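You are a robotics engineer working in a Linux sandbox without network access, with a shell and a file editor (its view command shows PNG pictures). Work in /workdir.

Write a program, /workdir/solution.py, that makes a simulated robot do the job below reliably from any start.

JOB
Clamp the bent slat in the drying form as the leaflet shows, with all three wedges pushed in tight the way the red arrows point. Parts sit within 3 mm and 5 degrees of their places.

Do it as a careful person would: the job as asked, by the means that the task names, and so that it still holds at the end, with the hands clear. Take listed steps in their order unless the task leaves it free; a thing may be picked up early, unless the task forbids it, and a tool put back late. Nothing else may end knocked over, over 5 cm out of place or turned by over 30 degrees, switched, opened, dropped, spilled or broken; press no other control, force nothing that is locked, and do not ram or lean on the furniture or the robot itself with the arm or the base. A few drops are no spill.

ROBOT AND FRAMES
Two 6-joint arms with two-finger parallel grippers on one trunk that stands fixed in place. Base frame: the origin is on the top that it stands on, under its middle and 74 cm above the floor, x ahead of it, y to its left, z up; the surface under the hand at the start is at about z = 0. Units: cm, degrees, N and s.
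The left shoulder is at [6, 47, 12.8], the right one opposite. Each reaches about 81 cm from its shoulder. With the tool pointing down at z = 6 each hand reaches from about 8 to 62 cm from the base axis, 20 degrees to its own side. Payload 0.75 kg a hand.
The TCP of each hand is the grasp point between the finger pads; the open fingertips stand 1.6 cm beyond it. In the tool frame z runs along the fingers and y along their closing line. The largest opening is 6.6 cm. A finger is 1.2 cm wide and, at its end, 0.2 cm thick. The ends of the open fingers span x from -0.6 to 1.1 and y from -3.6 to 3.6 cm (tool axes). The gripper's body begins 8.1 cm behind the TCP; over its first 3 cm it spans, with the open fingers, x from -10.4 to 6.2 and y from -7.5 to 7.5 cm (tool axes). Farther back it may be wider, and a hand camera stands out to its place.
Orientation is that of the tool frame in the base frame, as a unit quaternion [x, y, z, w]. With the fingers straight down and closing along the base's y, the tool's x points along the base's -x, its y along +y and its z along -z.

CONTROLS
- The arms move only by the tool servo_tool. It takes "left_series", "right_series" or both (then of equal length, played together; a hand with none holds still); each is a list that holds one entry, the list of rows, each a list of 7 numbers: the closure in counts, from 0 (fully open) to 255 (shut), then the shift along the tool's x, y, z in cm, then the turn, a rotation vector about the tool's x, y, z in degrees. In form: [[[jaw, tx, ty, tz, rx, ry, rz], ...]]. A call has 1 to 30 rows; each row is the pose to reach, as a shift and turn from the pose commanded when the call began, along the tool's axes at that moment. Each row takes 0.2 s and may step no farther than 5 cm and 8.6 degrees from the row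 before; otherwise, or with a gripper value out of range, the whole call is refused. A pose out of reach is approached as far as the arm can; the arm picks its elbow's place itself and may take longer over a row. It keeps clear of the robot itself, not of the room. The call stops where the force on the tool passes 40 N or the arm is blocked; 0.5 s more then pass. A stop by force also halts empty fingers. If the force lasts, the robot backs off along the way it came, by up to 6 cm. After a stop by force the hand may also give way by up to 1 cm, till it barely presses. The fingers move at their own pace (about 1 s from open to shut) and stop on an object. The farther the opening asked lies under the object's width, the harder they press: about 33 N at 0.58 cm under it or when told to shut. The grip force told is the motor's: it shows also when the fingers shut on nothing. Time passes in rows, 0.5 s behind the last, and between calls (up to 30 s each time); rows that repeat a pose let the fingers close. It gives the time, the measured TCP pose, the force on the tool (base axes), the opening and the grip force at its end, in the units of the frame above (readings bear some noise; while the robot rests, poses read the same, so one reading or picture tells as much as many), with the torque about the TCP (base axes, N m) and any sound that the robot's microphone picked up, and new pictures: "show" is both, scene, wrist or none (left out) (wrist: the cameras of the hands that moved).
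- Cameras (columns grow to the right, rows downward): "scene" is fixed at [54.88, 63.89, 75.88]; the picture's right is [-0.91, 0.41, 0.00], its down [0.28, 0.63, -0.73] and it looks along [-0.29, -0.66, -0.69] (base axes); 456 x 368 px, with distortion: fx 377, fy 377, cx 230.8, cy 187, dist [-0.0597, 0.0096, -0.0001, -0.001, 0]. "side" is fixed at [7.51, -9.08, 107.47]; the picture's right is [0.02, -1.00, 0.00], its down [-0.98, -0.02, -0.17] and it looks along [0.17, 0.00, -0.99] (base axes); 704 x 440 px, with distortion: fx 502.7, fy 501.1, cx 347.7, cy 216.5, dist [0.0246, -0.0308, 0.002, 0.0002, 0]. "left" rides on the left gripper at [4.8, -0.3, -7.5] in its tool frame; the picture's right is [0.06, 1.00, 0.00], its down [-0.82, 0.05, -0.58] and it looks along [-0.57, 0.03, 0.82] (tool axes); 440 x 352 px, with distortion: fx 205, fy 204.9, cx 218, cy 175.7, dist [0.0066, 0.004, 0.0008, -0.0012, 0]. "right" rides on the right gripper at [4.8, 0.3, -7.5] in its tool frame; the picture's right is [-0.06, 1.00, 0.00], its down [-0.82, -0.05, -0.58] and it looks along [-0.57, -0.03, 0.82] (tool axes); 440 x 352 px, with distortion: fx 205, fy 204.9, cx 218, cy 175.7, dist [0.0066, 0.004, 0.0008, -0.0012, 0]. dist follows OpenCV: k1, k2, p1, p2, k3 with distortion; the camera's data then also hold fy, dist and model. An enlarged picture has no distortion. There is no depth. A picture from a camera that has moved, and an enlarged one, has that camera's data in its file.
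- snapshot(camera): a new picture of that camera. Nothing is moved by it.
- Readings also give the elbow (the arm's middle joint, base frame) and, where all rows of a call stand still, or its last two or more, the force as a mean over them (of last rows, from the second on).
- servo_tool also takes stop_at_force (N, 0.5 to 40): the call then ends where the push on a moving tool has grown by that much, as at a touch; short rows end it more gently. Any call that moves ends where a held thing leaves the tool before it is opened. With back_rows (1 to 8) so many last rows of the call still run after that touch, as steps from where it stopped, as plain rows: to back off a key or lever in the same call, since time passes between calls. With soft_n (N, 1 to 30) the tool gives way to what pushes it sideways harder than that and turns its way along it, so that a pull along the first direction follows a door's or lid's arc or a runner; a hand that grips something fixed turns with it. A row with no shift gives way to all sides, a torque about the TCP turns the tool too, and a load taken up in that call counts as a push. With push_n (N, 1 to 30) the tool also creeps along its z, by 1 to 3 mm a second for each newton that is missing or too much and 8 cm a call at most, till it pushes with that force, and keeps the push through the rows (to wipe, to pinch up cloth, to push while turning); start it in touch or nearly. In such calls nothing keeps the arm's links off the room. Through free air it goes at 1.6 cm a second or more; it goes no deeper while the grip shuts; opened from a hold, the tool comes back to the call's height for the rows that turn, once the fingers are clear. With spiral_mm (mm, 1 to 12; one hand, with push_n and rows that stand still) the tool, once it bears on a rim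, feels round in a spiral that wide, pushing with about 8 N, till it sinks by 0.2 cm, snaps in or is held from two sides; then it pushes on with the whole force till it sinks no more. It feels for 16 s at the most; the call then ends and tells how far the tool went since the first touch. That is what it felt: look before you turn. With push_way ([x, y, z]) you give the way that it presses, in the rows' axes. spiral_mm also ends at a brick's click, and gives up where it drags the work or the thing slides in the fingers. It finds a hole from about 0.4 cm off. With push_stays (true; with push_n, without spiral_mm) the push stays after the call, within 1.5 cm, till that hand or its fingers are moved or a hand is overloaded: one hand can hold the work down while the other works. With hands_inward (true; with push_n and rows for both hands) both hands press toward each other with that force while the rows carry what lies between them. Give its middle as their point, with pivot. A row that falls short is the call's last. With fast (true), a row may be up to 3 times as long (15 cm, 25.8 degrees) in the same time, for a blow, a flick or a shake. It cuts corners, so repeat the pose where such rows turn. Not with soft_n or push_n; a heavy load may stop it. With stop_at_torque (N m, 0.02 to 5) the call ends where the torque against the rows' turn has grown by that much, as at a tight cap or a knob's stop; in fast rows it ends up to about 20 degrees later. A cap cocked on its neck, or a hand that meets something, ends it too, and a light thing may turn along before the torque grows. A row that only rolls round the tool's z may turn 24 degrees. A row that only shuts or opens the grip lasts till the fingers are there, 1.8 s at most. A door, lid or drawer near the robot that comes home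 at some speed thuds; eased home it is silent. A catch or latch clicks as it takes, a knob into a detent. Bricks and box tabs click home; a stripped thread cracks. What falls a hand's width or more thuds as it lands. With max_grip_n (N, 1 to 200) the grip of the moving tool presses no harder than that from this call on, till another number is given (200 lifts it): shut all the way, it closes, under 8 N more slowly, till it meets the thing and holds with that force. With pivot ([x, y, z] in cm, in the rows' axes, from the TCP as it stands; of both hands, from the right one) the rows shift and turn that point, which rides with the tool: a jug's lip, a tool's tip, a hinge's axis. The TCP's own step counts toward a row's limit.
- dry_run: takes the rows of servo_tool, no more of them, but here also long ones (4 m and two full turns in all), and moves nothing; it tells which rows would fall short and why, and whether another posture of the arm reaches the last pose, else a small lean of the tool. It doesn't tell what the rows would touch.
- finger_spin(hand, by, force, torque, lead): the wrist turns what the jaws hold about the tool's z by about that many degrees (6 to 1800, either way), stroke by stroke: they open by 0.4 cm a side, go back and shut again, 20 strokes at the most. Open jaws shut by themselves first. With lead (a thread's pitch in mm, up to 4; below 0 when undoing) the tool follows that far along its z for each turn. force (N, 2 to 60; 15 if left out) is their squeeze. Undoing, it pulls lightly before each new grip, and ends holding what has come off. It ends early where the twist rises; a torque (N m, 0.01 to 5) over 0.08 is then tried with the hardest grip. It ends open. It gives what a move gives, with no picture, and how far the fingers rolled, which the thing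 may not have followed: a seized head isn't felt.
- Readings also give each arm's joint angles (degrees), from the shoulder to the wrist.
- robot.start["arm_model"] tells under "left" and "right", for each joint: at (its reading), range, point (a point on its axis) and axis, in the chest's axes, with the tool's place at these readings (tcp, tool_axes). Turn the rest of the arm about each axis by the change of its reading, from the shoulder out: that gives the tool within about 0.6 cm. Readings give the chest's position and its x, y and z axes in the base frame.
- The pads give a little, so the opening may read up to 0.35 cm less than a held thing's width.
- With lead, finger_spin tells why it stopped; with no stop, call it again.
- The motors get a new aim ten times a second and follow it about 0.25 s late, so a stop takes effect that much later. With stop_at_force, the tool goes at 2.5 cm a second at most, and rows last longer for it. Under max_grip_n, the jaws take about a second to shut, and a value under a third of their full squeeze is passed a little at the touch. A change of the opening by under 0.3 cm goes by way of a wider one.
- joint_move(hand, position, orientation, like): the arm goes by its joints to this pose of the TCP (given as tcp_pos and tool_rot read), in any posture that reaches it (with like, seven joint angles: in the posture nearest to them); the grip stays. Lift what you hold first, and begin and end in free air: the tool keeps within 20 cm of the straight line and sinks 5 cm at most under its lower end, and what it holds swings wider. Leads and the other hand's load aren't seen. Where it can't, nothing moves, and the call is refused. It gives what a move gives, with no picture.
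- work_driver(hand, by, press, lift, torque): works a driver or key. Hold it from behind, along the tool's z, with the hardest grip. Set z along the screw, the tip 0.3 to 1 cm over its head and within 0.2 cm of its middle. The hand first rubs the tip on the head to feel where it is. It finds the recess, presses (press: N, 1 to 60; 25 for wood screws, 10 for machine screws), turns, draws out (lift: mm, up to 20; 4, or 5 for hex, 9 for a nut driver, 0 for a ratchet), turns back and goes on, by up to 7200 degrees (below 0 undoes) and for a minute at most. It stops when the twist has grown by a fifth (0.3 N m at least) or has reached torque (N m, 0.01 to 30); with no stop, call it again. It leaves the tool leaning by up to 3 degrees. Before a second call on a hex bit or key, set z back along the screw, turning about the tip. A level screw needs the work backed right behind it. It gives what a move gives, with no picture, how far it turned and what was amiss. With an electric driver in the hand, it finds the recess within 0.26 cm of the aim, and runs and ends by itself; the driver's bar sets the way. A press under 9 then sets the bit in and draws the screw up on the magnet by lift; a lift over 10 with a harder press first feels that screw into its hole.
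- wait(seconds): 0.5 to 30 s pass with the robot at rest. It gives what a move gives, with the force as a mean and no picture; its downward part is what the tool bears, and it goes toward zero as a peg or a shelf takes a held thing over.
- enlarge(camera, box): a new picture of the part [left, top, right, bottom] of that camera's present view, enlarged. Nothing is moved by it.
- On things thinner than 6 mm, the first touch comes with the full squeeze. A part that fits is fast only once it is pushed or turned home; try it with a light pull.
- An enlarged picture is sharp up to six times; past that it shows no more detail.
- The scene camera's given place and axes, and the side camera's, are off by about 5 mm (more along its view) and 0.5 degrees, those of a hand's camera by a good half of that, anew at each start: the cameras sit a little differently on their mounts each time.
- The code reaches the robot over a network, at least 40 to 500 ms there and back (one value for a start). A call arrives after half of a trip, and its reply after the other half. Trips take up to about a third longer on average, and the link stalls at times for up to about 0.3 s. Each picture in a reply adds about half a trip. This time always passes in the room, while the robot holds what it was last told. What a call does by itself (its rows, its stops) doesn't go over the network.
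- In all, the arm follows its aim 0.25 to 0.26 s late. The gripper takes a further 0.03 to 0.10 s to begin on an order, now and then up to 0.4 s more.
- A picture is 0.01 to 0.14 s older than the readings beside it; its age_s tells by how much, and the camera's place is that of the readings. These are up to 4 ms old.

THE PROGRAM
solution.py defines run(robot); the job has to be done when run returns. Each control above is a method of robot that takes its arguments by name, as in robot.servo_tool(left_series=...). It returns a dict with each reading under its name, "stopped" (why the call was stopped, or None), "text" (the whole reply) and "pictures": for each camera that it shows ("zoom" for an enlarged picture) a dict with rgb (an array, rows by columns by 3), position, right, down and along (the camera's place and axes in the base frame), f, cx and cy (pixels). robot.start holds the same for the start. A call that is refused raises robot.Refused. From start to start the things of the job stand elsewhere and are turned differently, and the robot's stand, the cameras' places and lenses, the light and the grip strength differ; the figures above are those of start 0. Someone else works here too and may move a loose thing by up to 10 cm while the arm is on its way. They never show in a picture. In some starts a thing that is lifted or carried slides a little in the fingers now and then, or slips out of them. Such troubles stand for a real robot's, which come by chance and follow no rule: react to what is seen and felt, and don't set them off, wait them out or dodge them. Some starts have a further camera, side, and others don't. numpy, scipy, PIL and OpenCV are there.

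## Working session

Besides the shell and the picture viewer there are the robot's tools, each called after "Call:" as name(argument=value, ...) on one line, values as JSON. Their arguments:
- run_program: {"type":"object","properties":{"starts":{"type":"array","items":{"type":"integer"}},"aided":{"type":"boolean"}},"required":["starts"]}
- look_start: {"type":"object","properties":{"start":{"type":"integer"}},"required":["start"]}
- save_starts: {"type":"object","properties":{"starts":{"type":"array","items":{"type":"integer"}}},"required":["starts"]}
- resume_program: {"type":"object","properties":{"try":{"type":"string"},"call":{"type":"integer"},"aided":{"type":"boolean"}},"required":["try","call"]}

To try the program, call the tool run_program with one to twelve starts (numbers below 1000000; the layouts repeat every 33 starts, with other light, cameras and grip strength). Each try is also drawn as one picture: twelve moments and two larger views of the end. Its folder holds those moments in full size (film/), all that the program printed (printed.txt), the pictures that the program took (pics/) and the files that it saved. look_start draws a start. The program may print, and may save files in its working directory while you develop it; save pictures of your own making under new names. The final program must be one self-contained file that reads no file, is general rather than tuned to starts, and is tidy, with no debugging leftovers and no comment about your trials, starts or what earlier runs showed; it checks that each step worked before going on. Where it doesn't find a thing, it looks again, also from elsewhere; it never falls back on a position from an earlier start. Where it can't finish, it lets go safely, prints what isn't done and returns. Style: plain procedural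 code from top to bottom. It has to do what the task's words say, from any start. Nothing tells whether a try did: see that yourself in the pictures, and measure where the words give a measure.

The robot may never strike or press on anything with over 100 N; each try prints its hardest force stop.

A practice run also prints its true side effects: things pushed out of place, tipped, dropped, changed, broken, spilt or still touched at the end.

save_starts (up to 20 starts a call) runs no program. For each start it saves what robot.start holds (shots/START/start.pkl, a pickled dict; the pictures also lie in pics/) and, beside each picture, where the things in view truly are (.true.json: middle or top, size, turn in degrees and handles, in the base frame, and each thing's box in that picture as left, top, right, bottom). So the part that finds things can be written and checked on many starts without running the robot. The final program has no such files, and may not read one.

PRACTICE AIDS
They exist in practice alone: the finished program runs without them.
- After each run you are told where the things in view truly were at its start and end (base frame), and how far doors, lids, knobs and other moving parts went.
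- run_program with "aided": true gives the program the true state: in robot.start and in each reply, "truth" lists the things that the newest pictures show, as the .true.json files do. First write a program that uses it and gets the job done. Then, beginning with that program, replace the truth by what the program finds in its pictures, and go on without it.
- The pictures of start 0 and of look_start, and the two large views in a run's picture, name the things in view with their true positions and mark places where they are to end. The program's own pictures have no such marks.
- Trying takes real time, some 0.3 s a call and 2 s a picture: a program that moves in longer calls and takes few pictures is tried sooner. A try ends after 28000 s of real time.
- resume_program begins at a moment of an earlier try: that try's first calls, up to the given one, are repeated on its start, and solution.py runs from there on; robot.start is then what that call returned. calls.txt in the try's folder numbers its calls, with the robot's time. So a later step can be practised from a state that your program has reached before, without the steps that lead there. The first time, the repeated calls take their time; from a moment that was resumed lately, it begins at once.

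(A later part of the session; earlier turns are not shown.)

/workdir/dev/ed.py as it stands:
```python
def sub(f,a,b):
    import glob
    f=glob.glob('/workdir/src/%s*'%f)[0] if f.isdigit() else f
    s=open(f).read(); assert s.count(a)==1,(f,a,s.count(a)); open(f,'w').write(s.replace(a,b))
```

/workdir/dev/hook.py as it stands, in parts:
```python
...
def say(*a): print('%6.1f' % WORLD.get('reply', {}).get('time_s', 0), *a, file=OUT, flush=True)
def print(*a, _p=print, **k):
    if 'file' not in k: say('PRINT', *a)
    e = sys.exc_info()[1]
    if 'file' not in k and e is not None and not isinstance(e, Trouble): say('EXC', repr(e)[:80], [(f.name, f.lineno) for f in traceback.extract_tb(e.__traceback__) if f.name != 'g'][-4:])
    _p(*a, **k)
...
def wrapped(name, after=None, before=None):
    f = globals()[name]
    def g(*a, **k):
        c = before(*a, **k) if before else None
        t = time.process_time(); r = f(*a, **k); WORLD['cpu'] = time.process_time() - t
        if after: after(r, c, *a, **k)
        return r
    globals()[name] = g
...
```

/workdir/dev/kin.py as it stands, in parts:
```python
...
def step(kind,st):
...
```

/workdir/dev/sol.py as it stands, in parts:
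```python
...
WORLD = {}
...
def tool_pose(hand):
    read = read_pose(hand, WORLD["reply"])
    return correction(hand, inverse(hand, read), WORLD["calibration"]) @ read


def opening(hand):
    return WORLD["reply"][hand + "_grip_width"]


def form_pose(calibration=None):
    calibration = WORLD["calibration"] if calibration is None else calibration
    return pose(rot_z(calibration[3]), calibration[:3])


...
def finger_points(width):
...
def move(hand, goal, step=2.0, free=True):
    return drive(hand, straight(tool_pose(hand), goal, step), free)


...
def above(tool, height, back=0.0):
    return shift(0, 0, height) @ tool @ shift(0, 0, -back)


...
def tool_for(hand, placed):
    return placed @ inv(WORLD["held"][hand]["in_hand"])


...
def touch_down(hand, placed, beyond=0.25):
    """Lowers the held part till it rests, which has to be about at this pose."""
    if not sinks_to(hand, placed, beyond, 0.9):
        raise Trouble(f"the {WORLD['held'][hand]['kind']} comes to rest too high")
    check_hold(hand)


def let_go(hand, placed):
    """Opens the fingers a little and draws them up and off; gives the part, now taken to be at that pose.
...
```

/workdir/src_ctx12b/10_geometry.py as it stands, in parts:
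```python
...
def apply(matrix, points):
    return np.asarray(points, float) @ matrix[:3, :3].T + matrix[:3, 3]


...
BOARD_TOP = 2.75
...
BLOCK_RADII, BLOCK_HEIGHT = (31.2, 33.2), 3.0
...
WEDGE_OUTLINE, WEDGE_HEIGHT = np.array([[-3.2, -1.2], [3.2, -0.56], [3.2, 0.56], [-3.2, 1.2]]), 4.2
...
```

```bash
cd /workdir && cat dev/build.sh; ls dev; cat dev/common.py 2>/dev/null | head -120; tail -120 runs/068_start1020/out.txt | head -70 | cut -c1-200
```

```text
#!/bin/bash
cd /workdir; cat src/*.py > solution.py
if [ -n "$1" ]; then cat dev/hook.py dev/$1 >> solution.py; fi
cat src/*.py > dev/sol.py; python3 -m py_compile solution.py
acc.pkl
adv.py
b358.py
base0.py
bench
bench.py
blk.py
build.sh
cal1.py
cal2.py
cal3.py
cases.txt
clip.py
crop.py
crops.py
det.py
det2.py
det3.py
dims.py
dims2.py
dims3.py
dryfit.py
dryfit2.py
dryrows.pkl
ed.py
expo.py
fing.py
fits.py
fitted.pkl
fitted2.pkl
flat.py
flip.py
fr.py
gmm.py
gmm2.py
hand.py
holes.py
hook.py
inhand.py
inhand2.py
kin.py
kin2.py
kin3.py
kin4.py
kin5.py
l.sh
lag.pkl
lag.py
lag2.py
lag3.py
lay.py
leafm.py
lean.py
lean0.py
m.py
mast.py
mkbench.py
mont.py
noise.py
noise2.py
noise3.py
o.sh
off.py
pics.py
plans.py
probe.py
resume.py
s.sh
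sends.py
show.py
sol.py
stats.py
stats2.py
t_bear.py
t_close.py
t_drop.py
t_dry.py
t_flat.py
t_force.py
t_grips.py
t_job.py
t_leaf.py
t_mast.py
t_peek.py
t_pin.py
t_replay.py
t_res.py
t_stuck.py
t_survey.py
t_trunk.py
t_trunk2.py
t_trunk3.py
tmp.py
tmp2.py
tops.py
tri.py
vis0.py
wrap.py
 952.8  PUSHED wedge from 0.00 to -0.22 went -0.220
 952.8   creep 0.20>-0.01 0.20>0.12 0.15>0.16 0.07>-0.01 0.07>0.06 0.04>0.01 0.03>0.06
 959.2    form v[141] share 0.93 n 145 [ 0.04 -0.02  0.   -0.05  0.06 -0.  ]
 959.2    lies wedge True v[142] share 1.00 n 87  change [-0.01  0.03  0.02  0.29 -0.06 -0.11]
 959.2    lies dog True v[142] share 1.00 n 79  change [ 0.02  0.05 -0.01  0.26  0.24 -0.27]
 959.2   offset 0 -0.017 left w [ 0.1   0.03 -0.07 -0.14  0.06  0.06] d [ 0.02  0.05 -0.01  0.26  0.24] view -79
 963.7    form v[143] share 0.96 n 204 [0.07 0.03 0.   0.03 0.06 0.04]
 963.7    lies wedge True v[144] share 1.00 n 87  change [-0.01 -0.03 -0.02 -0.34  0.04  0.09]
 963.7    lies dog True v[144] share 1.00 n 76  change [ 0.02  0.03 -0.   -0.11  0.26  0.  ]
 963.7   offset 0 0.002 left w [ 0.09  0.01 -0.09 -0.49  0.1   0.15] d [ 0.02  0.03 -0.   -0.11  0.26] view -92
 963.7  EXCESS 0 0.073
 971.7     settle left left 0.15 [-0.15 -0.02  0.03] in 0.0 s
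 977.4     feel left beyond 0 left [-0.02  0.01  0.08] F [1.2, -0.6, 2.7]
 988.3  PUSHED wedge from -0.22 to -0.15 went -0.148
 988.3   creep 0.20>0.15 0.20>0.23 0.17>0.21 0.05>0.02 0.04>0.02 0.03>0.06
 994.7    form v[145] share 0.94 n 146 [ 0.05  0.01 -0.01 -0.05  0.05  0.01]
 994.7    lies wedge True v[146] share 1.00 n 87  change [ 0.08  0.05  0.02  0.3  -0.05 -0.09]
 994.7    lies dog True v[146] share 1.00 n 79  change [ 0.01  0.05 -0.01  0.23  0.24 -0.09]
 994.7   offset 0 -0.015 left w [ 0.1   0.05 -0.07 -0.18  0.05  0.07] d [ 0.01  0.05 -0.01  0.23  0.24] view -79
 999.1    form v[147] share 0.96 n 201 [ 0.06  0.03 -0.02 -0.    0.08 -0.01]
 999.1    lies wedge True v[148] share 1.00 n 87  change [ 0.   -0.04 -0.02 -0.33  0.04  0.1 ]
 999.1    lies dog True v[148] share 1.00 n 76  change [ 0.03  0.04 -0.   -0.15  0.21 -0.1 ]
 999.1   offset 0 0.003 left w [ 0.1   0.   -0.09 -0.51  0.09  0.17] d [ 0.03  0.04 -0.   -0.15  0.21] view -92
 999.1  EXCESS 0 0.074
1012.9     feel left beyond 0 left [-0.02  0.04  0.03] F [-0.8, -0.6, 1.6]
1022.8  PUSHED wedge from -0.15 to -0.07 went -0.047
1022.8   creep 0.20>0.16 0.20>0.08 0.19>0.26 0.05>0.01 0.04>0.11
1029.1    form v[149] share 0.92 n 147 [ 0.04 -0.   -0.   -0.05  0.04 -0.  ]
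1029.1    lies wedge True v[150] share 1.00 n 87  change [ 0.09  0.06  0.02  0.35 -0.05 -0.08]
1029.1    lies dog True v[150] share 1.00 n 79  change [ 0.    0.06 -0.01  0.22  0.28 -0.11]
1029.1   offset 0 -0.022 left w [ 0.09  0.05 -0.06 -0.16  0.04  0.09] d [ 0.    0.06 -0.01  0.22  0.28] view -79
1033.6    form v[151] share 0.96 n 204 [ 0.02  0.01 -0.01 -0.    0.06 -0.04]
1033.6    lies wedge True v[152] share 1.00 n 86  change [ 0.03 -0.05 -0.03 -0.33  0.07  0.09]
1033.6    lies dog True v[152] share 1.00 n 76  change [ 0.04  0.07 -0.01 -0.09  0.27 -0.16]
1033.6   offset 0 -0.006 left w [ 0.12  0.01 -0.1  -0.48  0.11  0.18] d [ 0.04  0.07 -0.01 -0.09  0.27] view -92
1033.6  EXCESS 0 0.066
1047.3     feel left beyond 0 left [-0.01  0.01  0.02] F [1.3, -0.9, 2.4]
1059.4  PUSHED wedge from -0.05 to 0.02 went 0.009
1059.4   creep 0.20>0.09 0.20>0.26 0.15>0.16 0.06>0.01 0.06>0.02 0.05>0.05 0.02>0.02
1065.7    form v[153] share 0.93 n 147 [ 0.03  0.02  0.   -0.05  0.05 -0.01]
1065.7    lies wedge True v[154] share 1.00 n 87  change [-0.05  0.04  0.02  0.31 -0.05 -0.1 ]
1065.7    lies dog True v[154] share 1.00 n 79  change [ 0.01  0.04 -0.01  0.2   0.21 -0.1 ]
1065.7   offset 0 -0.082 left w [ 0.02  0.04 -0.07 -0.18  0.06  0.08] d [ 0.01  0.04 -0.01  0.2   0.21] view -79
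1069.4    form v[155] share 0.96 n 145 [ 0.06 -0.   -0.01 -0.03  0.03 -0.01]
1069.4    lies wedge True v[156] share 1.00 n 89  change [ 0.01 -0.01  0.02  0.26 -0.03 -0.05]
1069.4    lies dog True v[156] share 1.00 n 79  change [ 0.02  0.04 -0.    0.18  0.32 -0.35]
1069.4   offset 0 -0.075 left w [ 0.03  0.03 -0.06  0.08  0.03  0.03] d [ 0.02  0.04 -0.    0.18  0.32] view -94
1069.4  EXCESS 0 0.001
1069.4 STEP wedge 1
1074.3    form v[157] share 0.93 n 235 [-0.01  0.01  0.03  0.03 -0.09  0.05]
1074.3    lies wedge True v[158] share 1.00 n 86  change [ 0.01 -0.04 -0.    0.02 -0.02  0.04]
1074.3    lies dog True v[158] share 1.00 n 76  change [ 0.07 -0.    0.   -0.02  0.6  -0.1 ]
1074.3   offset 1 -0.086 left w [-0.06 -0.06 -0.08 -0.69  0.09  0.2 ] d [ 0.07 -0.    0.   -0.02  0.6 ] view -92
1078.1    form v[159] share 0.99 n 252 [ 0.01  0.03  0.01 -0.01  0.11  0.04]
1078.1    lies wedge True v[160] share 1.00 n 86  change [-0.02  0.05  0.    0.14 -0.01 -0.1 ]
1078.1    lies dog True v[160] share 1.00 n 81  change [ 0.03 -0.02 -0.01 -0.05  0.44 -0.18]
1078.1   offset 1 -0.086 left w [-0.08 -0.01 -0.08 -0.55  0.08  0.1 ] d [ 0.03 -0.02 -0.01 -0.05  0.44] view -93
1078.1  EXCESS 1 -0.006
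1078.1 STEP wedge 2
1088.0    form v[161] share 0.95 n 163 [ 0.04 -0.03  0.04  0.06  0.05 -0.02]
1088.0    lies wedge True v[162] share 1.00 n 88  change [ 0.02  0.01  0.    0.25 -0.01  0.36]
1088.0    lies dog True v[162] share 1.00 n 78  change [ 0.    0.03 -0.01 -0.08  0.14  0.12]
1088.0   offset 2 -0.100 right w [-0.07  0.01 -0.15 -0.42  0.18  0.1 ] d [ 0.    0.03 -0.01 -0.08  0.14] view -93
1092.5    form v[163] share 0.94 n 200 [ 0.01 -0.05  0.01  0.03  0.05  0.05]
1092.5    lies wedge True v[164] share 1.00 n 87  change [-0.03 -0.05  0.02 -0.18  0.07 -0.08]
1092.5    lies dog True v[164] share 0.95 n 72  change [ 0.02  0.02  0.   -0.18  0.04  0.19]
1092.5   offset 2 -0.108 right w [-0.09 -0.04 -0.12 -0.6   0.25  0.02] d [ 0.02  0.02  0.   -0.18  0.04] view -103
1092.5  EXCESS 2 -0.024
1095.8 STEP slat None
1101.1    form v[165] share 0.92 n 122 [ 0.07 -0.    0.01  0.03  0.03 -0.1 ]
```

```bash
cd /workdir && cat dev/hook.py; grep -n -B9 -A8 -i "let.*go.*wedge\|LET.*wedge" runs/068_start1020/out.txt | cut -c1-200 | head -80
```

```text
# ======== development hooks
import pickle, sys, time, traceback, functools
np.set_printoptions(precision=2, suppress=True, linewidth=200)
OUT = open('out.txt', 'w')
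def say(*a): print('%6.1f' % WORLD.get('reply', {}).get('time_s', 0), *a, file=OUT, flush=True)
def print(*a, _p=print, **k):
    if 'file' not in k: say('PRINT', *a)
    e = sys.exc_info()[1]
    if 'file' not in k and e is not None and not isinstance(e, Trouble): say('EXC', repr(e)[:80], [(f.name, f.lineno) for f in traceback.extract_tb(e.__traceback__) if f.name != 'g'][-4:])
    _p(*a, **k)
def dump(name, **kw):
    W = {k: v for k, v in WORLD.items() if k not in ('robot', 'reply', 'views', 'first_views')}
    W['reply'] = {k: v for k, v in WORLD['reply'].items() if k != 'pictures'}
    pickle.dump(dict(W=W, **kw), open(name + '.pkl', 'wb'))
VIEWS, FITS = [], []
def brief(m): return '%s yaw %.1f tilt %.1f' % (m[:3, 3], bearing(m[:3, 0]), np.degrees(np.arccos(np.clip(abs(m[2, 2]), -1, 1))))
def wrapped(name, after=None, before=None):
    f = globals()[name]
    def g(*a, **k):
        c = before(*a, **k) if before else None
        t = time.process_time(); r = f(*a, **k); WORLD['cpu'] = time.process_time() - t
        if after: after(r, c, *a, **k)
        return r
    globals()[name] = g
def _mv(v, c, hand, picture, reply):
    v['id'] = len(VIEWS); VIEWS.append((hand, picture, {k: x for k, x in reply.items() if k != 'pictures'}))
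wrapped('make_view', _mv)
def _fit(r, c, views, kind, edges, place, *a, **k):
    WORLD['fit'] = 'v%s share %.2f n %d' % ([v['id'] for v in views], r[2], r[3])
    if kind and len(views) < 3: FITS.append((kind, [(v['id'], place(r[0], v)) for v in views], r[2], r[3]))
    WORLD.setdefault("best", []).append((r[2] * r[3] ** 0.5, WORLD["fit"])); WORLD["best"] = WORLD["best"][-20:]
wrapped('fit_edges', _fit)
wrapped('send', lambda r, c, hand, goals, **o: (r['stopped'] or o) and say('    send', hand, {k: v for k, v in o.items() if k != 'push_way'}, 'moved', tool_pose(hand)[:3, 3] - c, 'F', r[hand + '_contact_force'], (r['stopped'] or '')[:160], [l for l in r['text'].split('\n') if 'spiral' in l or 'sound' in l][:2]), lambda hand, *a, **k: tool_pose(hand)[:3, 3])
wrapped('settle', lambda r, c, hand, goal, *a, **k: r > 0.15 and say('    settle', hand, 'left %.2f' % r, tool_pose(hand)[:3, 3] - goal[:3, 3], 'in %.1f s' % (WORLD['reply']['time_s'] - c)), lambda *a, **k: WORLD['reply']['time_s'])
wrapped('search', lambda r, c, views, kind, *a, **k: say('  search', kind, [v['id'] for v in views][:4], ['%s t%.2f' % (brief(t['pose']), t['trust']) for t in r], 'cpu %.1f' % WORLD['cpu']))
wrapped('plan_carry', lambda r, c, thing, *a: say('  plan', thing['kind'], thing['pose'][:3, 3], 'cost %.1f' % r['cost'], r.get('hand'), r.get('grip'), r.get('final'), 'cpu %.1f' % WORLD['cpu']))
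wrapped('pick_up', lambda r, c, thing, plan: say(' pick', thing['kind'], r, 'opening', opening(plan['hand'])), lambda thing, plan: say(' PICK', thing['kind'], plan['hand'], brief(plan['from'] @ GRIPS[thing['kind']][plan['grip']]['pose']), '->', brief(plan['to'] @ GRIPS[thing['kind']][plan['grip']]['pose'])))
wrapped('lies_as_known', lambda r, c, views, thing, *a: say('   lies', thing['kind'], r, WORLD['best'][0][1], [b[1].split()[-3] for b in WORLD['best'][1:]] or '', 'change', untwist(inv(c) @ thing['pose'])), lambda views, thing, *a: (WORLD.update(best=[]), thing['pose'])[1])
wrapped('plan_shove', lambda r, c, thing: say(' SHOVE', thing['kind'], r[1], r[2], 'cpu %.1f' % WORLD['cpu']))
wrapped('measure_in_hand', lambda r, c, hand, *a: say('   in hand', max(WORLD['best'])[1], 'change', untwist(shift(-FINGERTIP) @ WORLD['held'][hand]['in_hand'] @ inv(c) @ shift(FINGERTIP)), 'opening', opening(hand)), lambda hand, *a: WORLD['held'][hand]['in_hand'])
wrapped('align_on_form', lambda r, c, view, *a: say('   form', WORLD['fit'], untwist(inv(form_pose()) @ r @ form_pose())))
wrapped('inspect', lambda r, c, thing, station, *a: say(' ERROR', thing['kind'], station, r))
wrapped('plan_push', lambda r, c, thing, spot, d, length, *a, **k: say(' push', thing['kind'], r[0], brief(r[1]), 'length %.2f' % length))
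wrapped('let_go', None, lambda hand, placed: say(' let go', hand, untwist(inv(placed) @ tool_pose(hand) @ WORLD['held'][hand]['in_hand']), 'F', WORLD['reply'][hand + '_contact_force']))
wrapped('feel_down', lambda r, c, hand, goal, beyond, *a: say('    feel', hand, 'beyond', beyond, 'left', (tool_pose(hand) - goal)[:3, 3], 'F', WORLD['reply'][hand + '_contact_force']))
wrapped('still_there', lambda r, c, *a: say(' still there', r))
def _offs(r, c, things, *a):
    if len(things) == 2:
        st = int(np.argmin([norm(apply(inv(form_pose()), things[1]['pose'][:3, 3])[:2] - h) for h in HOLES]))
        say('  offset', st, '%.3f' % ((things[0]['pose'][:3, 3] - apply(things[1]['pose'], [0, 0, PIN_LENGTH - DOG_LENGTH / 2])) @ arrow_direction(st)), r['hand'], 'w', misplacement(things[0], st), 'd', misplacement(things[1], st)[:5], 'view %.0f' % wrap(bearing(camera_pose(r)[:3, 1]) - bearing(arrow_direction(st))))
wrapped('look_on_form', _offs)
wrapped('wedge_excess', lambda r, c, w, st: say(' EXCESS', st, '%.3f' % r))
wrapped('push', lambda r, c, thing, stance, d, start, end: say(' PUSHED', thing['kind'], 'from %.2f to %.2f went %.3f' % (start, end, r)))
wrapped('see_to', None, lambda *a: say('STEP', *a))
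LOG = []
wrapped('send', lambda r, c, hand, goals, **o: LOG.append(dict(hand=hand, cmd=inverse(hand, WORLD['arms'][hand]['command']), read=inverse(hand, read_pose(hand, r)), before=c, t=r['time_s'], ok=WORLD['arms'][hand]['in_step'] and not o, held=hand in WORLD['held'], path=np.array([inverse(hand, g) for g in goals]))), lambda hand, *a, **k: (inverse(hand, WORLD['arms'][hand]['command']), inverse(hand, read_pose(hand, WORLD['reply']))))
CREEP = []
wrapped('send', lambda r, c, hand, goals, **o: len(goals) == 2 and goals[0] is goals[1] and CREEP.append('%.2f>%.2f' % (norm(goals[0][:3, 3] - c[0]), (apply(tool_pose(hand), FINGERTIP) - c[1]) @ unit(goals[0][:3, 3] - c[0]))), lambda hand, *a, **k: (WORLD['arms'][hand]['command'][:3, 3].copy(), apply(tool_pose(hand), FINGERTIP)))
wrapped('push', lambda *a: (say('  creep', *CREEP), CREEP.clear()))
def guarded(robot, fn):
    try: fn(robot)
    except Exception as e: say('EXC', [(f.name, f.lineno) for f in traceback.extract_tb(e.__traceback__) if f.name != 'g'][2:]); print(repr(e)[:200])
    finally:
        say('form', WORLD['calibration'][:4], 'cpu %.0f' % time.process_time()); dump('end', views=VIEWS, fits=FITS, log=LOG, truth=robot.start.get('truth')); OUT.flush()
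```

```bash
cd /workdir && python3 - <<'EOF'
import glob,re,numpy as np
rows=[]
for f in sorted(glob.glob('runs/06[0-8]_*/out.txt')):
    L=open(f).read().split('\n'); step=None; last=None; inhand=None
    for i,l in enumerate(L):
        if 'STEP' in l: step=l.split('STEP')[1].split()
        if 'PICK' in l: last=l
        if 'in hand' in l: inhand=l
        if 'let go' in l and step and step[0]=='wedge' and i+1<len(L):
            nxt=[m for m in L[i+1:i+8] if 'lies wedge' in m][:1]
            if not any('offset' in m for m in L[i+1:i+7]): continue
            v=np.array(re.findall(r'\[([^\]]*)\]',l)[0].split(),float); F=re.findall(r'\[([^\]]*)\]',l)[1]
            ch=np.array(re.findall(r'\[([^\]]*)\]',inhand)[-1].split(),float)
            w=np.array(re.findall(r'\[([^\]]*)\]',nxt[0])[-1].split(),float)
            print(f[5:18],step[1],'tilt',last.split('tilt')[-1],'rel',v[:3],'F',F,'| inhand',ch[[0,2,4]],'| after',w[[0,1,2,3,5]])
            rows.append(np.r_[v,ch,w])
print(len(rows))
EOF
```

```text
063_start126/ 0 tilt  16.0 rel [ 0.14 -0.05 -0.01] F 0.4, -1.4, 0.9 | inhand [ 0.33 -0.01  0.38] | after [-0.01 -0.07 -0.03 -0.18  0.12]
063_start126/ 1 tilt  0.0 rel [ 0.19 -0.04  0.04] F 1.2, 1.0, 1.4 | inhand [-0.09  0.32  0.71] | after [ 0.08 -0.13 -0.03 -0.24 -0.51]
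063_start126/ 2 tilt  0.0 rel [0.07 0.04 0.11] F -3.8, -5.6, 6.0 | inhand [  0.05   0.04 -10.09] | after [ 0.08  0.02 -0.06 -0.26 -0.67]
063_start127/ 0 tilt  24.0 rel [ 0.1  -0.13 -0.07] F 0.5, 0.6, 2.8 | inhand [-0.2   0.1  -0.84] | after [-0.14  0.1  -0.05  0.29 -3.26]
063_start127/ 1 tilt  0.0 rel [ 0.15 -0.11 -0.09] F 0.4, -0.2, 3.4 | inhand [-0.22  0.13 -0.03] | after [-0.05 -0.04 -0.04  0.07  0.52]
063_start127/ 2 tilt  0.0 rel [ 0.12 -0.03  0.03] F 0.9, 0.5, 1.8 | inhand [-0.15 -0.02 -0.49] | after [-0.02  0.1  -0.04  0.12  0.62]
063_start132/ 0 tilt  24.0 rel [-0.18 -0.2  -0.1 ] F -2.7, -7.2, -1.4 | inhand [-0.02 -0.07 -0.31] | after [-0.19 -0.14 -0.02 -0.14 -0.15]
063_start132/ 1 tilt  0.0 rel [-0.19  0.   -0.15] F -3.9, -6.6, -1.1 | inhand [-0.03 -0.03  0.21] | after [-0.23 -0.05 -0.03 -0.36 -0.23]
063_start132/ 2 tilt  24.0 rel [-0.14 -0.25  0.16] F -2.1, -2.4, 4.8 | inhand [-0.08  0.01 -2.29] | after [ 0.14 -0.11 -0.06 -0.37  0.17]
063_start330/ 0 tilt  24.0 rel [ 0.21  0.1  -0.09] F -2.9, -5.4, 0.1 | inhand [-0.08 -0.14  0.72] | after [ 0.04  0.17 -0.02 -0.06 -1.06]
063_start330/ 1 tilt  0.0 rel [ 0.16 -0.06  0.02] F 0.4, 1.9, 1.7 | inhand [-0.06 -0.06  0.01] | after [ 0.02 -0.09 -0.04 -0.28  0.3 ]
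063_start330/ 2 tilt  24.0 rel [ 0.18 -0.14  0.22] F -2.1, -2.7, 2.7 | inhand [ 0.17 -0.24  2.52] | after [ 0.14  0.03 -0.06 -0.25 -0.39]
063_start391/ 0 tilt  24.0 rel [ 0.26 -0.13 -0.28] F 3.6, 7.1, 1.3 | inhand [-0.03  0.27 -0.49] | after [-0.06  0.04 -0.03 -0.31 -1.84]
063_start391/ 1 tilt  0.0 rel [ 0.13 -0.03 -0.13] F 2.0, 1.5, 5.4 | inhand [-0.02  0.07 -0.9 ] | after [-0.11  0.08 -0.03 -0.5  -0.14]
063_start391/ 2 tilt  0.0 rel [ 0.13 -0.12 -0.02] F 1.1, 1.6, 8.7 | inhand [-0.12 -0.01  0.68] | after [-0.03  0.   -0.04 -0.41 -0.35]
066_start1003 0 tilt  24.0 rel [ 0.05 -0.23 -0.08] F -0.8, 0.2, 2.1 | inhand [-0.08  0.07 -0.95] | after [-0.1   0.   -0.05  0.35 -2.15]
066_start1003 1 tilt  0.0 rel [-0.09 -0.02 -0.06] F 2.9, 6.6, 7.4 | inhand [-0.34  0.26 23.36] | after [ 0.36  0.04 -0.05  0.17 -1.5 ]
066_start1003 2 tilt  0.0 rel [ 0.07 -0.17  0.09] F 0.2, -0.3, 9.0 | inhand [-0.08 -0.18  0.56] | after [ 0.01 -0.04 -0.04  0.27 -0.51]
066_start1004 0 tilt  8.0 rel [ 0.22 -0.18 -0.16] F -2.8, -6.1, -1.7 | inhand [-0.03  0.15 -0.34] | after [ 0.08  0.07 -0.05 -0.75  0.64]
066_start1004 1 tilt  8.0 rel [ 0.17 -0.25  0.01] F -0.5, 1.2, 1.9 | inhand [-0.06 -0.02 -0.16] | after [ 0.05 -0.03 -0.04 -0.31 -0.27]
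066_start1004 2 tilt  0.0 rel [ 0.19 -0.11  0.11] F -0.6, -0.7, 4.7 | inhand [-0.1   0.15 11.65] | after [ 0.26 -0.11 -0.05 -0.29  0.19]
066_start1011 0 tilt  16.0 rel [ 0.17 -0.18 -0.14] F -0.4, 1.0, 1.4 | inhand [ 0.11  0.16 -0.67] | after [-0.03 -0.08 -0.04  0.3   0.81]
066_start1011 1 tilt  0.0 rel [ 0.06 -0.14 -0.02] F -0.9, -3.9, 0.3 | inhand [ 0.02 -0.07  0.66] | after [-0.08 -0.11 -0.06  0.24  0.22]
066_start1012 0 tilt  24.0 rel [ 0.17 -0.05 -0.08] F -1.0, -1.6, 0.3 | inhand [-0.05 -0.   -0.17] | after [ 0.03  0.01 -0.04 -0.17 -0.32]
066_start1012 1 tilt  0.0 rel [-0.07 -0.07 -0.12] F -4.1, -6.5, 1.3 | inhand [ 0.04 -0.03  0.93] | after [-0.09 -0.02 -0.03 -0.4   0.09]
066_start1012 2 tilt  8.0 rel [ 0.01 -0.27  0.12] F 2.7, 1.1, 9.2 | inhand [-0.07  0.11 -0.23] | after [ 0.04 -0.05 -0.04 -0.28  0.28]
066_start1016 0 tilt  16.0 rel [ 0.12 -0.22 -0.16] F 0.6, 0.5, 1.8 | inhand [-0.17  0.21 -1.1 ] | after [-0.08 -0.12 -0.05  0.28  0.06]
066_start1016 1 tilt  0.0 rel [ 0.02 -0.18 -0.08] F -0.4, -0.2, 0.7 | inhand [-0.05 -0.09  0.41] | after [-0.06 -0.05 -0.05  0.23  0.38]
066_start1016 2 tilt  0.0 rel [-0.63 -0.3   0.24] F -2.1, -8.2, 21.0 | inhand [ 2.000e-02 -2.300e-01 -2.185e+01] | after [-0.67  0.21 -0.03  0.17 -2.51]
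066_start358/ 0 tilt  24.0 rel [ 0.22 -0.03 -0.07] F 0.2, 1.5, 3.8 | inhand [-0.25  0.11 -0.88] | after [-0.12  0.18 -0.04 -0.23 -2.22]
066_start358/ 1 tilt  0.0 rel [ 0.13 -0.08 -0.12] F 1.6, 1.9, 8.9 | inhand [ 0.42  0.11 -1.84] | after [-0.11 -0.04 -0.04 -0.21  0.29]
066_start358/ 2 tilt  0.0 rel [ 0.22 -0.16 -0.  ] F -0.2, -1.0, 1.1 | inhand [-0.3  -0.08  0.38] | after [-0.01 -0.09 -0.05  0.14 -0.07]
068_start1011 0 tilt  16.0 rel [ 0.22 -0.11 -0.18] F -0.5, -1.5, 3.4 | inhand [-0.03  0.08 -0.59] | after [-0.02  0.08 -0.03  0.37 -1.85]
068_start1011 1 tilt  0.0 rel [ 0.11 -0.17 -0.1 ] F 0.7, 0.6, 2.4 | inhand [0.04 0.12 0.7 ] | after [ 0.   -0.05 -0.05  0.24  0.43]
068_start1011 2 tilt  0.0 rel [ 0.06 -0.03 -0.  ] F -0.1, -0.7, 11.2 | inhand [ 0.07 -0.28  9.7 ] | after [-0.04  0.16 -0.03  0.23  0.42]
068_start1020 0 tilt  24.0 rel [ 0.14 -0.16  0.  ] F -3.0, -3.9, -0.3 | inhand [-0.12  0.26 -0.29] | after [-0.04  0.01 -0.02 -0.14 -0.42]
068_start1020 1 tilt  8.0 rel [-0.03 -0.06 -0.02] F 1.5, 1.0, 4.9 | inhand [ 0.   -0.05  2.37] | after [-0.   -0.04 -0.03 -0.37 -0.58]
068_start1020 2 tilt  0.0 rel [-0.08 -0.13  0.04] F -0.4, -2.8, 8.3 | inhand [-1.000e-02 -3.000e-02  1.187e+01] | after [-0.09 -0.12 -0.04 -0.41  0.08]
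068_start1023 0 tilt  24.0 rel [ 0.17 -0.08 -0.03] F 1.1, 1.8, 1.9 | inhand [-0.15  0.12 -0.13] | after [ 0.02 -0.03 -0.03  0.   -0.07]
068_start1023 1 tilt  0.0 rel [ 0.03 -0.07 -0.12] F -3.2, -6.4, -0.4 | inhand [-0.07 -0.02 -0.18] | after [-0.03 -0.1  -0.04 -0.28 -0.11]
068_start1023 2 tilt  24.0 rel [ 0.14 -0.18  0.17] F -0.2, -0.3, 4.1 | inhand [-0.29 -0.35 -1.49] | after [ 0.05 -0.04 -0.03 -0.14 -1.15]
068_start1024 0 tilt  8.0 rel [ 0.38 -0.27 -0.04] F -0.1, 0.4, 0.2 | inhand [ 0.06  0.17 -1.39] | after [ 0.25 -0.1  -0.05 -0.56  0.07]
068_start1024 1 tilt  0.0 rel [ 0.2  -0.16 -0.04] F 0.7, 1.1, 2.5 | inhand [-0.03 -0.02 -0.64] | after [ 0.03 -0.07 -0.05  0.21  0.3 ]
068_start1024 2 tilt  8.0 rel [ 0.2  -0.05  0.07] F -0.1, -1.1, 5.0 | inhand [-0.11  0.23 17.46] | after [ 0.29 -0.06 -0.06  0.09  0.58]
068_start1025 0 tilt  8.0 rel [ 0.04 -0.51 -0.07] F -0.3, 0.1, 1.5 | inhand [-0.08  0.06  0.53] | after [-0.08 -0.08 -0.05 -0.7   0.84]
068_start1025 1 tilt  0.0 rel [-0.05 -0.28 -0.07] F 1.0, 0.3, 1.7 | inhand [ 0.19  0.06 -1.25] | after [-0.08 -0.03 -0.05 -0.09 -0.35]
068_start1025 2 tilt  0.0 rel [-0.03 -0.16  0.08] F 0.2, 0.0, 3.9 | inhand [ 0.03  0.01 -0.01] | after [ 0.04  0.01 -0.03 -0.11  0.15]
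068_start1026 0 tilt  8.0 rel [-0.01 -0.02  0.04] F 4.8, -5.8, -1.3 | inhand [ 0.04 -0.01  0.66] | after [-0.03 -0.07 -0.03 -0.11 -0.36]
068_start1026 1 tilt  0.0 rel [ 0.07  0.02 -0.05] F 2.1, 4.4, 6.2 | inhand [-0.04  0.03  0.36] | after [-0.03 -0.01 -0.03 -0.36  0.03]
068_start1026 2 tilt  0.0 rel [ 0.06 -0.04  0.02] F 1.2, 1.5, -0.3 | inhand [-0.13 -0.08  0.7 ] | after [ 0.01 -0.05 -0.03 -0.15 -0.15]
068_start1028 0 tilt  24.0 rel [ 0.18 -0.06  0.05] F 0.8, 1.0, 2.2 | inhand [ 0.48 -0.03  3.99] | after [-0.07  0.01 -0.03 -0.29 -0.02]
068_start1028 1 tilt  0.0 rel [ 0.33 -0.06  0.01] F -0.4, 1.4, 1.6 | inhand [-0.24 -0.07  0.56] | after [ 0.19 -0.05 -0.03 -0.44  0.11]
068_start1028 2 tilt  16.0 rel [0.04 0.03 0.06] F 0.6, 0.9, 6.3 | inhand [-0.21 -0.09  2.21] | after [-0.    0.01 -0.05 -0.35 -0.87]
068_start1029 0 tilt  24.0 rel [ 0.02 -0.13 -0.08] F -2.7, -6.3, 0.4 | inhand [ 0.28 -0.02  3.56] | after [-0.12 -0.05 -0.03 -0.19 -0.65]
068_start1029 1 tilt  0.0 rel [-0.01 -0.04 -0.17] F 1.2, 1.5, 6.0 | inhand [-0.2  -0.04  0.29] | after [-0.1  -0.07 -0.03 -0.4  -0.12]
068_start1029 2 tilt  24.0 rel [-0.04 -0.06  0.02] F 0.0, 1.2, 4.9 | inhand [-0.08  0.37  1.38] | after [-0.06 -0.03 -0.03 -0.31  0.16]
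068_start1031 0 tilt  24.0 rel [ 0.15 -0.07 -0.01] F 1.3, 0.8, 1.9 | inhand [-0.04  0.11 -0.97] | after [-0.02 -0.09 -0.03  0.02 -0.11]
068_start1031 1 tilt  0.0 rel [ 0.13  0.01 -0.19] F -2.0, -3.5, 0.3 | inhand [-0.02  0.06 -0.37] | after [ 0.05 -0.   -0.03 -0.3   0.05]
068_start1031 2 tilt  0.0 rel [ 0.22 -0.11  0.14] F 0.1, -0.9, 6.5 | inhand [-0.12 -0.14  8.88] | after [ 0.08  0.01 -0.03 -0.03  1.87]
068_start1034 0 tilt  8.0 rel [ 0.16  0.01 -0.05] F -2.4, -5.4, 0.1 | inhand [-0.    0.06 -0.79] | after [ 0.03 -0.03 -0.03 -0.16 -0.37]
068_start1034 1 tilt  16.0 rel [0.02 0.02 0.07] F -2.5, -6.3, 2.5 | inhand [-0.15 -0.19  1.61] | after [-0.02 -0.01 -0.04 -0.28 -0.49]
068_start1034 2 tilt  16.0 rel [ 0.09 -0.08  0.24] F -0.6, -1.2, 7.7 | inhand [-0.04 -0.14 -0.39] | after [ 0.16 -0.13 -0.03 -0.26  0.33]
068_start1036 0 tilt  24.0 rel [ 0.18 -0.34 -0.18] F 0.8, -0.3, 1.4 | inhand [-0.1   0.24  0.47] | after [-0.08 -0.01 -0.04 -0.06 -0.14]
068_start1036 1 tilt  0.0 rel [ 0.25 -0.12  0.2 ] F -4.6, -9.6, 1.3 | inhand [-0.23 -0.05 23.58] | after [ 0.49  0.04 -0.07 -0.02  0.34]
068_start1036 2 tilt  0.0 rel [ 0.04 -0.32  0.03] F 0.0, 0.5, 5.5 | inhand [-0.24 -0.08  0.47] | after [-0.01 -0.03 -0.05  0.26  0.31]
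068_start1039 0 tilt  8.0 rel [ 0.2  -0.18  0.01] F 0.7, 0.3, 1.6 | inhand [ 0.02 -0.03  0.27] | after [ 0.02 -0.01 -0.06 -0.68  0.88]
068_start1039 1 tilt  0.0 rel [ 0.06 -0.12 -0.  ] F 0.9, 0.8, 4.4 | inhand [-0.01  0.01  0.45] | after [ 0.01 -0.08 -0.05  0.27 -0.54]
068_start1039 2 tilt  16.0 rel [-0.   -0.06  0.18] F -0.3, -2.0, 6.5 | inhand [-0.56  0.25 -1.64] | after [-0.06 -0.06 -0.04  0.25  1.24]
68
```

```bash
cd /workdir && cp -r src src_ctx13a && python3 - <<'EOF'
import sys; sys.path.insert(0,'dev')
from ed import sub
sub('90','''    """Lowers a wedge beside its dog and slides its thin end in between dog and block."""
''','''    """Lowers a wedge beside its dog and slides its thin end in between dog and block.

    Before the fingers open they ease up till their tips pass over the block.
    """
''')
sub('90','''    touch_down(hand, drift @ goal, 0.1)
    return let_go(hand, goal)
''','''    touch_down(hand, drift @ goal, 0.1)
    tips_height = apply(tool_for(hand, goal), finger_points(0))[:, 2].min() - goal[2, 3] + WEDGE_HEIGHT / 2
    move(hand, above(tool_pose(hand), np.clip(BLOCK_HEIGHT + 0.3 - tips_height, 0.1, 0.6)), 0.5, False)
    return let_go(hand, goal)
''')
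EOF
cat >> dev/hook.py <<'EOF'
wrapped('set_jaw', lambda r, c, hand, width: hand not in WORLD['held'] and c < 3.6 and 0 < width - c < 1.6 and say('    opened', hand, '%.2f>%.2f' % (c, opening(hand)), 'mean F', r.get(hand + '_mean force'), 'tips z %.2f' % (apply(tool_pose(hand), finger_points(0))[:, 2].min() - form_pose()[2, 3] - BOARD_TOP)), lambda hand, width: opening(hand))
EOF
grep -n "^BLOCK_\|^WEDGE_\|^SLAT_\|BOARD_TOP =" src/10_geometry.py; dev/build.sh t_job.py
```

```text
86:BOARD_TOP = 2.75
89:SLAT_RADII, SLAT_HEIGHT, SLAT_CROWN = (30.0, 31.2), 4.9, 1.22
90:BLOCK_RADII, BLOCK_HEIGHT = (31.2, 33.2), 3.0
96:WEDGE_OUTLINE, WEDGE_HEIGHT = np.array([[-3.2, -1.2], [3.2, -0.56], [3.2, 0.56], [-3.2, 1.2]]), 4.2
97:WEDGE_ANGLE = np.degrees(np.arctan(0.1))
```

Call:
run_program(starts=[136,126,1016,1034,1039,330], aided=true)

```text
start 136: the program ran to its end; ended at 953 s after 626 calls; force stops 0; side effects: none; picture: runs/071_start136/film.png
truly, at the start (base frame, cm): bent slat middle [23.2, 21.7, 2.6], turned -169.0 degrees; curved clamping block middle [33.6, 34.6, 1.5], turned 170.0 degrees; bench dog middle [35.7, -20.9, 3.8], turned -180.0 degrees; wedge middle [35.4, -33.8, 2.1], turned 148.0 degrees; bench dog middle [50.0, -28.5, 3.8], turned 148.0 degrees; wedge middle [45.7, -39.6, 2.1], turned -52.0 degrees; bench dog middle [15.6, -16.5, 3.8], turned -48.0 degrees; wedge middle [49.1, -11.3, 2.1], turned 86.0 degrees; leaflet middle [62.7, -1.3, 13.3], turned -90.0 degrees; dog stand middle [35.0, -25.0, 1.3], turned -90.0 degrees
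truly, at the end (base frame, cm): bent slat middle [36.5, -1.4, 5.4], turned -90.0 degrees; curved clamping block middle [35.0, -1.6, 4.3], turned -90.0 degrees; bench dog middle [29.3, -1.2, 4.6], turned -19.0 degrees; wedge middle [31.4, -1.4, 4.9], turned -96.0 degrees; bench dog middle [31.0, -12.5, 4.6], turned 80.0 degrees; wedge middle [33.1, 9.2, 4.9], turned -113.0 degrees; bench dog middle [31.1, 10.0, 4.6], turned 61.0 degrees; wedge middle [33.0, -11.9, 4.9], turned -77.0 degrees; dog stand middle [35.0, -25.0, 1.3], turned -90.0 degrees; wide splat middle [31.2, 64.7, 1.0], turned -1.0 degrees; narrow slat middle [22.5, 64.7, 1.0], turned 2.0 degrees; narrow slat middle [39.7, 64.7, 1.0], turned -3.0 degrees; round peg middle [47.0, 64.0, 2.3], turned -90.0 degrees; peg stand middle [47.0, 66.5, 0.9], turned -90.0 degrees; round peg middle [47.0, 69.0, 2.3], turned -90.0 degrees
the slat is clamped

start 126: the program ran to its end; ended at 1053 s after 693 calls; force stops 0; side effects: none; picture: runs/071_start126/film.png
truly, at the start (base frame, cm): bent slat middle [19.4, 23.4, 2.6], turned 172.0 degrees; curved clamping block middle [34.8, 36.5, 1.5], turned 19.0 degrees; bench dog middle [4.6, -26.4, 1.2], turned -101.0 degrees; wedge middle [51.7, -31.4, 2.1], turned 174.0 degrees; bench dog middle [37.2, -28.3, 3.8], turned 2.0 degrees; wedge middle [-0.9, -30.0, 2.1], turned 35.0 degrees; bench dog middle [34.2, -23.1, 3.8], turned -159.0 degrees; wedge middle [6.8, -17.6, 2.1], turned 82.0 degrees; leaflet middle [50.2, -3.6, 13.3], turned -90.0 degrees; dog stand middle [18.4, -27.7, 1.3], turned -101.0 degrees
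truly, at the end (base frame, cm): bent slat middle [26.5, -1.7, 5.4], turned -90.0 degrees; curved clamping block middle [25.0, -1.3, 4.3], turned -90.0 degrees; bench dog middle [20.9, -12.4, 4.6], turned 102.0 degrees; wedge middle [21.4, -1.3, 4.9], turned -96.0 degrees; bench dog middle [21.1, 10.0, 4.6], turned -35.0 degrees; wedge middle [23.1, 9.3, 4.9], turned -114.0 degrees; bench dog middle [19.3, -1.2, 4.6], turned 47.0 degrees; wedge middle [23.0, -11.9, 4.9], turned -78.0 degrees; dog stand middle [18.4, -27.7, 1.3], turned -101.0 degrees; narrow slat middle [29.7, 64.7, 1.0], turned -3.0 degrees; wide splat middle [21.2, 64.7, 1.0], turned -1.0 degrees; peg stand middle [37.0, 66.5, 0.9], turned -90.0 degrees
the slat is clamped

start 1016: the program ran to its end; ended at 889 s after 588 calls; force stops 0; side effects: none; picture: runs/071_start1016/film.png
truly, at the start (base frame, cm): bent slat middle [35.3, 16.6, 2.6], turned -180.0 degrees; curved clamping block middle [44.5, 29.0, 1.5], turned -175.0 degrees; bench dog middle [22.0, -23.5, 3.8], turned 50.0 degrees; wedge middle [45.3, -38.6, 2.1], turned -164.0 degrees; bench dog middle [47.2, -30.4, 3.8], turned 24.0 degrees; wedge middle [13.0, -33.8, 2.1], turned 41.0 degrees; bench dog middle [22.8, -45.8, 3.8], turned -166.0 degrees; wedge middle [19.3, -11.3, 2.1], turned -5.0 degrees; round peg middle [47.0, 59.0, 2.3], turned -90.0 degrees; narrow slat middle [39.7, 59.7, 1.0], turned -3.0 degrees; wide splat middle [31.2, 59.7, 1.0], turned -1.0 degrees; peg stand middle [47.0, 61.5, 0.9], turned -90.0 degrees; round peg middle [47.0, 64.0, 2.3], turned -90.0 degrees; narrow slat middle [22.5, 59.7, 1.0], turned 2.0 degrees; dog stand middle [35.0, -30.0, 1.3], turned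 -90.0 degrees
truly, at the end (base frame, cm): bent slat middle [36.5, -6.7, 5.4], turned -90.0 degrees; curved clamping block middle [35.0, -6.7, 4.3], turned -90.0 degrees; bench dog middle [30.9, -17.4, 4.6], turned -80.0 degrees; wedge middle [33.1, 4.2, 4.9], turned -113.0 degrees; bench dog middle [31.1, 5.0, 4.6], turned -5.0 degrees; wedge middle [33.0, -16.9, 4.9], turned -78.0 degrees; bench dog middle [29.3, -6.3, 4.6], turned -8.0 degrees; wedge middle [31.4, -6.3, 4.9], turned -95.0 degrees; dog stand middle [35.0, -30.0, 1.3], turned -90.0 degrees; wide splat middle [31.2, 59.7, 1.0], turned -1.0 degrees; narrow slat middle [22.5, 59.7, 1.0], turned 2.0 degrees; narrow slat middle [39.7, 59.7, 1.0], turned -3.0 degrees; round peg middle [47.0, 59.0, 2.3], turned -90.0 degrees; peg stand middle [47.0, 61.5, 0.9], turned -90.0 degrees; round peg middle [47.0, 64.0, 2.3], turned -90.0 degrees
the slat is clamped

start 1034: the program ran to its end; ended at 859 s after 594 calls; force stops 0; side effects: none; picture: runs/071_start1034/film.png
truly, at the start (base frame, cm): bent slat middle [35.8, 23.0, 2.6], turned 177.0 degrees; curved clamping block middle [31.9, 35.7, 1.5], turned -176.0 degrees; bench dog middle [45.8, -35.7, 3.8], turned -110.0 degrees; wedge middle [-1.1, -10.9, 2.1], turned 122.0 degrees; bench dog middle [42.4, -29.6, 3.8], turned 98.0 degrees; wedge middle [28.7, -35.4, 2.1], turned -4.0 degrees; bench dog middle [37.3, -37.4, 3.8], turned -72.0 degrees; wedge middle [20.1, -38.1, 2.1], turned 167.0 degrees; round peg middle [37.0, 64.0, 2.3], turned -90.0 degrees; peg stand middle [37.0, 66.5, 0.9], turned -90.0 degrees; narrow slat middle [29.7, 64.7, 1.0], turned -3.0 degrees; round peg middle [37.0, 69.0, 2.3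], turned -90.0 degrees; dog stand middle [25.0, -25.0, 1.3], turned -90.0 degrees; wide splat middle [21.2, 64.7, 1.0], turned -1.0 degrees; narrow slat middle [12.5, 64.7, 1.0], turned 2.0 degrees; leaflet middle [48.3, -4.3, 13.3], turned -83.0 degrees
truly, at the end (base frame, cm): bent slat middle [26.5, -1.7, 5.4], turned -90.0 degrees; curved clamping block middle [25.0, -1.7, 4.3], turned -90.0 degrees; bench dog middle [21.1, 10.0, 4.6], turned -149.0 degrees; wedge middle [21.4, -1.3, 4.9], turned -95.0 degrees; bench dog middle [21.0, -12.4, 4.6], turned 11.0 degrees; wedge middle [23.1, 9.2, 4.9], turned -113.0 degrees; bench dog middle [19.3, -1.2, 4.6], turned -124.0 degrees; wedge middle [23.0, -11.9, 4.9], turned -77.0 degrees; dog stand middle [25.0, -25.0, 1.3], turned -90.0 degrees; round peg middle [37.0, 64.0, 2.3], turned -90.0 degrees; narrow slat middle [29.7, 64.7, 1.0], turned -3.0 degrees; wide splat middle [21.2, 64.7, 1.0], turned -1.0 degrees; peg stand middle [37.0, 66.5, 0.9], turned -90.0 degrees; round peg middle [37.0, 69.0, 2.3], turned -90.0 degrees; narrow slat middle [12.5, 64.7, 1.0], turned 2.0 degrees
the slat is clamped

start 1039: the program ran to its end; ended at 1340 s after 741 calls; force stops 0; side effects: none; picture: runs/071_start1039/film.png
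truly, at the start (base frame, cm): bent slat middle [25.4, 15.2, 2.6], turned -166.0 degrees; curved clamping block middle [27.7, 30.8, 1.5], turned -19.0 degrees; bench dog middle [20.9, -50.5, 3.8], turned 88.0 degrees; wedge middle [55.4, -39.3, 2.1], turned 2.0 degrees; bench dog middle [34.3, -32.5, 1.2], turned 84.0 degrees; wedge middle [30.5, -46.2, 2.1], turned -97.0 degrees; bench dog middle [49.6, -32.0, 3.8], turned 41.0 degrees; wedge middle [9.2, -29.0, 2.1], turned -68.0 degrees; round peg middle [47.0, 54.0, 2.3], turned -90.0 degrees; narrow slat middle [39.7, 54.7, 1.0], turned -3.0 degrees; round peg middle [47.0, 59.0, 2.3], turned -90.0 degrees; wide splat middle [31.2, 54.7, 1.0], turned -1.0 degrees; peg stand middle [47.0, 56.5, 0.9], turned -90.0 degrees; dog stand middle [35.4, -35.9, 1.3], turned -98.0 degrees; narrow slat middle [22.5, 54.7, 1.0], turned 2.0 degrees
truly, at the end (base frame, cm): bent slat middle [36.5, -11.4, 5.4], turned -90.0 degrees; curved clamping block middle [35.0, -11.6, 4.3], turned 90.0 degrees; bench dog middle [29.3, -11.2, 4.6], turned 125.0 degrees; wedge middle [33.0, -21.9, 4.9], turned -77.0 degrees; bench dog middle [31.0, -22.4, 4.6], turned 151.0 degrees; wedge middle [33.1, -0.8, 4.9], turned -113.0 degrees; bench dog middle [31.1, -0.1, 4.6], turned 13.0 degrees; wedge middle [31.4, -11.3, 4.9], turned -95.0 degrees; dog stand middle [35.4, -35.9, 1.3], turned -98.0 degrees; wide splat middle [31.2, 54.7, 1.0], turned -1.0 degrees; narrow slat middle [22.5, 54.7, 1.0], turned 2.0 degrees; narrow slat middle [39.7, 54.7, 1.0], turned -3.0 degrees; round peg middle [47.0, 54.0, 2.3], turned -90.0 degrees; peg stand middle [47.0, 56.5, 0.9], turned -90.0 degrees; round peg middle [47.0, 59.0, 2.3],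 turned -90.0 degrees
trouble: the left arm was stopped on its way: stopped in row 11 (left hand): the held thing left the tool; the commanded pose is now the measured one
trouble: the block isn't in the fingers as it should be
the slat is clamped

start 330: the program ran to its end; ended at 1064 s after 676 calls; force stops 0; side effects: none; picture: runs/071_start330/film.png
truly, at the start (base frame, cm): bent slat middle [18.2, 4.5, 2.6], turned 92.0 degrees; curved clamping block middle [41.2, 29.2, 1.5], turned 21.0 degrees; bench dog middle [45.4, -16.2, 3.8], turned 171.0 degrees; wedge middle [18.1, -33.1, 2.1], turned -138.0 degrees; bench dog middle [28.2, -32.7, 3.8], turned 45.0 degrees; wedge middle [42.7, -34.1, 2.1], turned 153.0 degrees; bench dog middle [47.3, -11.7, 3.8], turned 113.0 degrees; wedge middle [47.4, 3.3, 2.1], turned -85.0 degrees; dog stand middle [35.0, -25.0, 1.3], turned -90.0 degrees; leaflet middle [61.4, -4.6, 13.3], turned -88.0 degrees
truly, at the end (base frame, cm): bent slat middle [36.5, -1.6, 5.4], turned -90.0 degrees; curved clamping block middle [35.0, -1.6, 4.3], turned -90.0 degrees; bench dog middle [29.3, -1.2, 4.6], turned -140.0 degrees; wedge middle [31.4, -1.3, 4.9], turned -96.0 degrees; bench dog middle [31.1, 9.9, 4.6], turned -33.0 degrees; wedge middle [33.1, 9.2, 4.9], turned -113.0 degrees; bench dog middle [31.0, -12.4, 4.6], turned 66.0 degrees; wedge middle [33.0, -11.9, 4.9], turned -77.0 degrees; dog stand middle [35.0, -25.0, 1.3], turned -90.0 degrees; wide splat middle [31.2, 64.7, 1.0], turned -1.0 degrees; narrow slat middle [22.5, 64.7, 1.0], turned 2.0 degrees; narrow slat middle [39.7, 64.7, 1.0], turned -3.0 degrees; peg stand middle [47.0, 66.5, 0.9], turned -90.0 degrees
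trouble: the wedge isn't in the fingers as it should be
the slat is clamped
```

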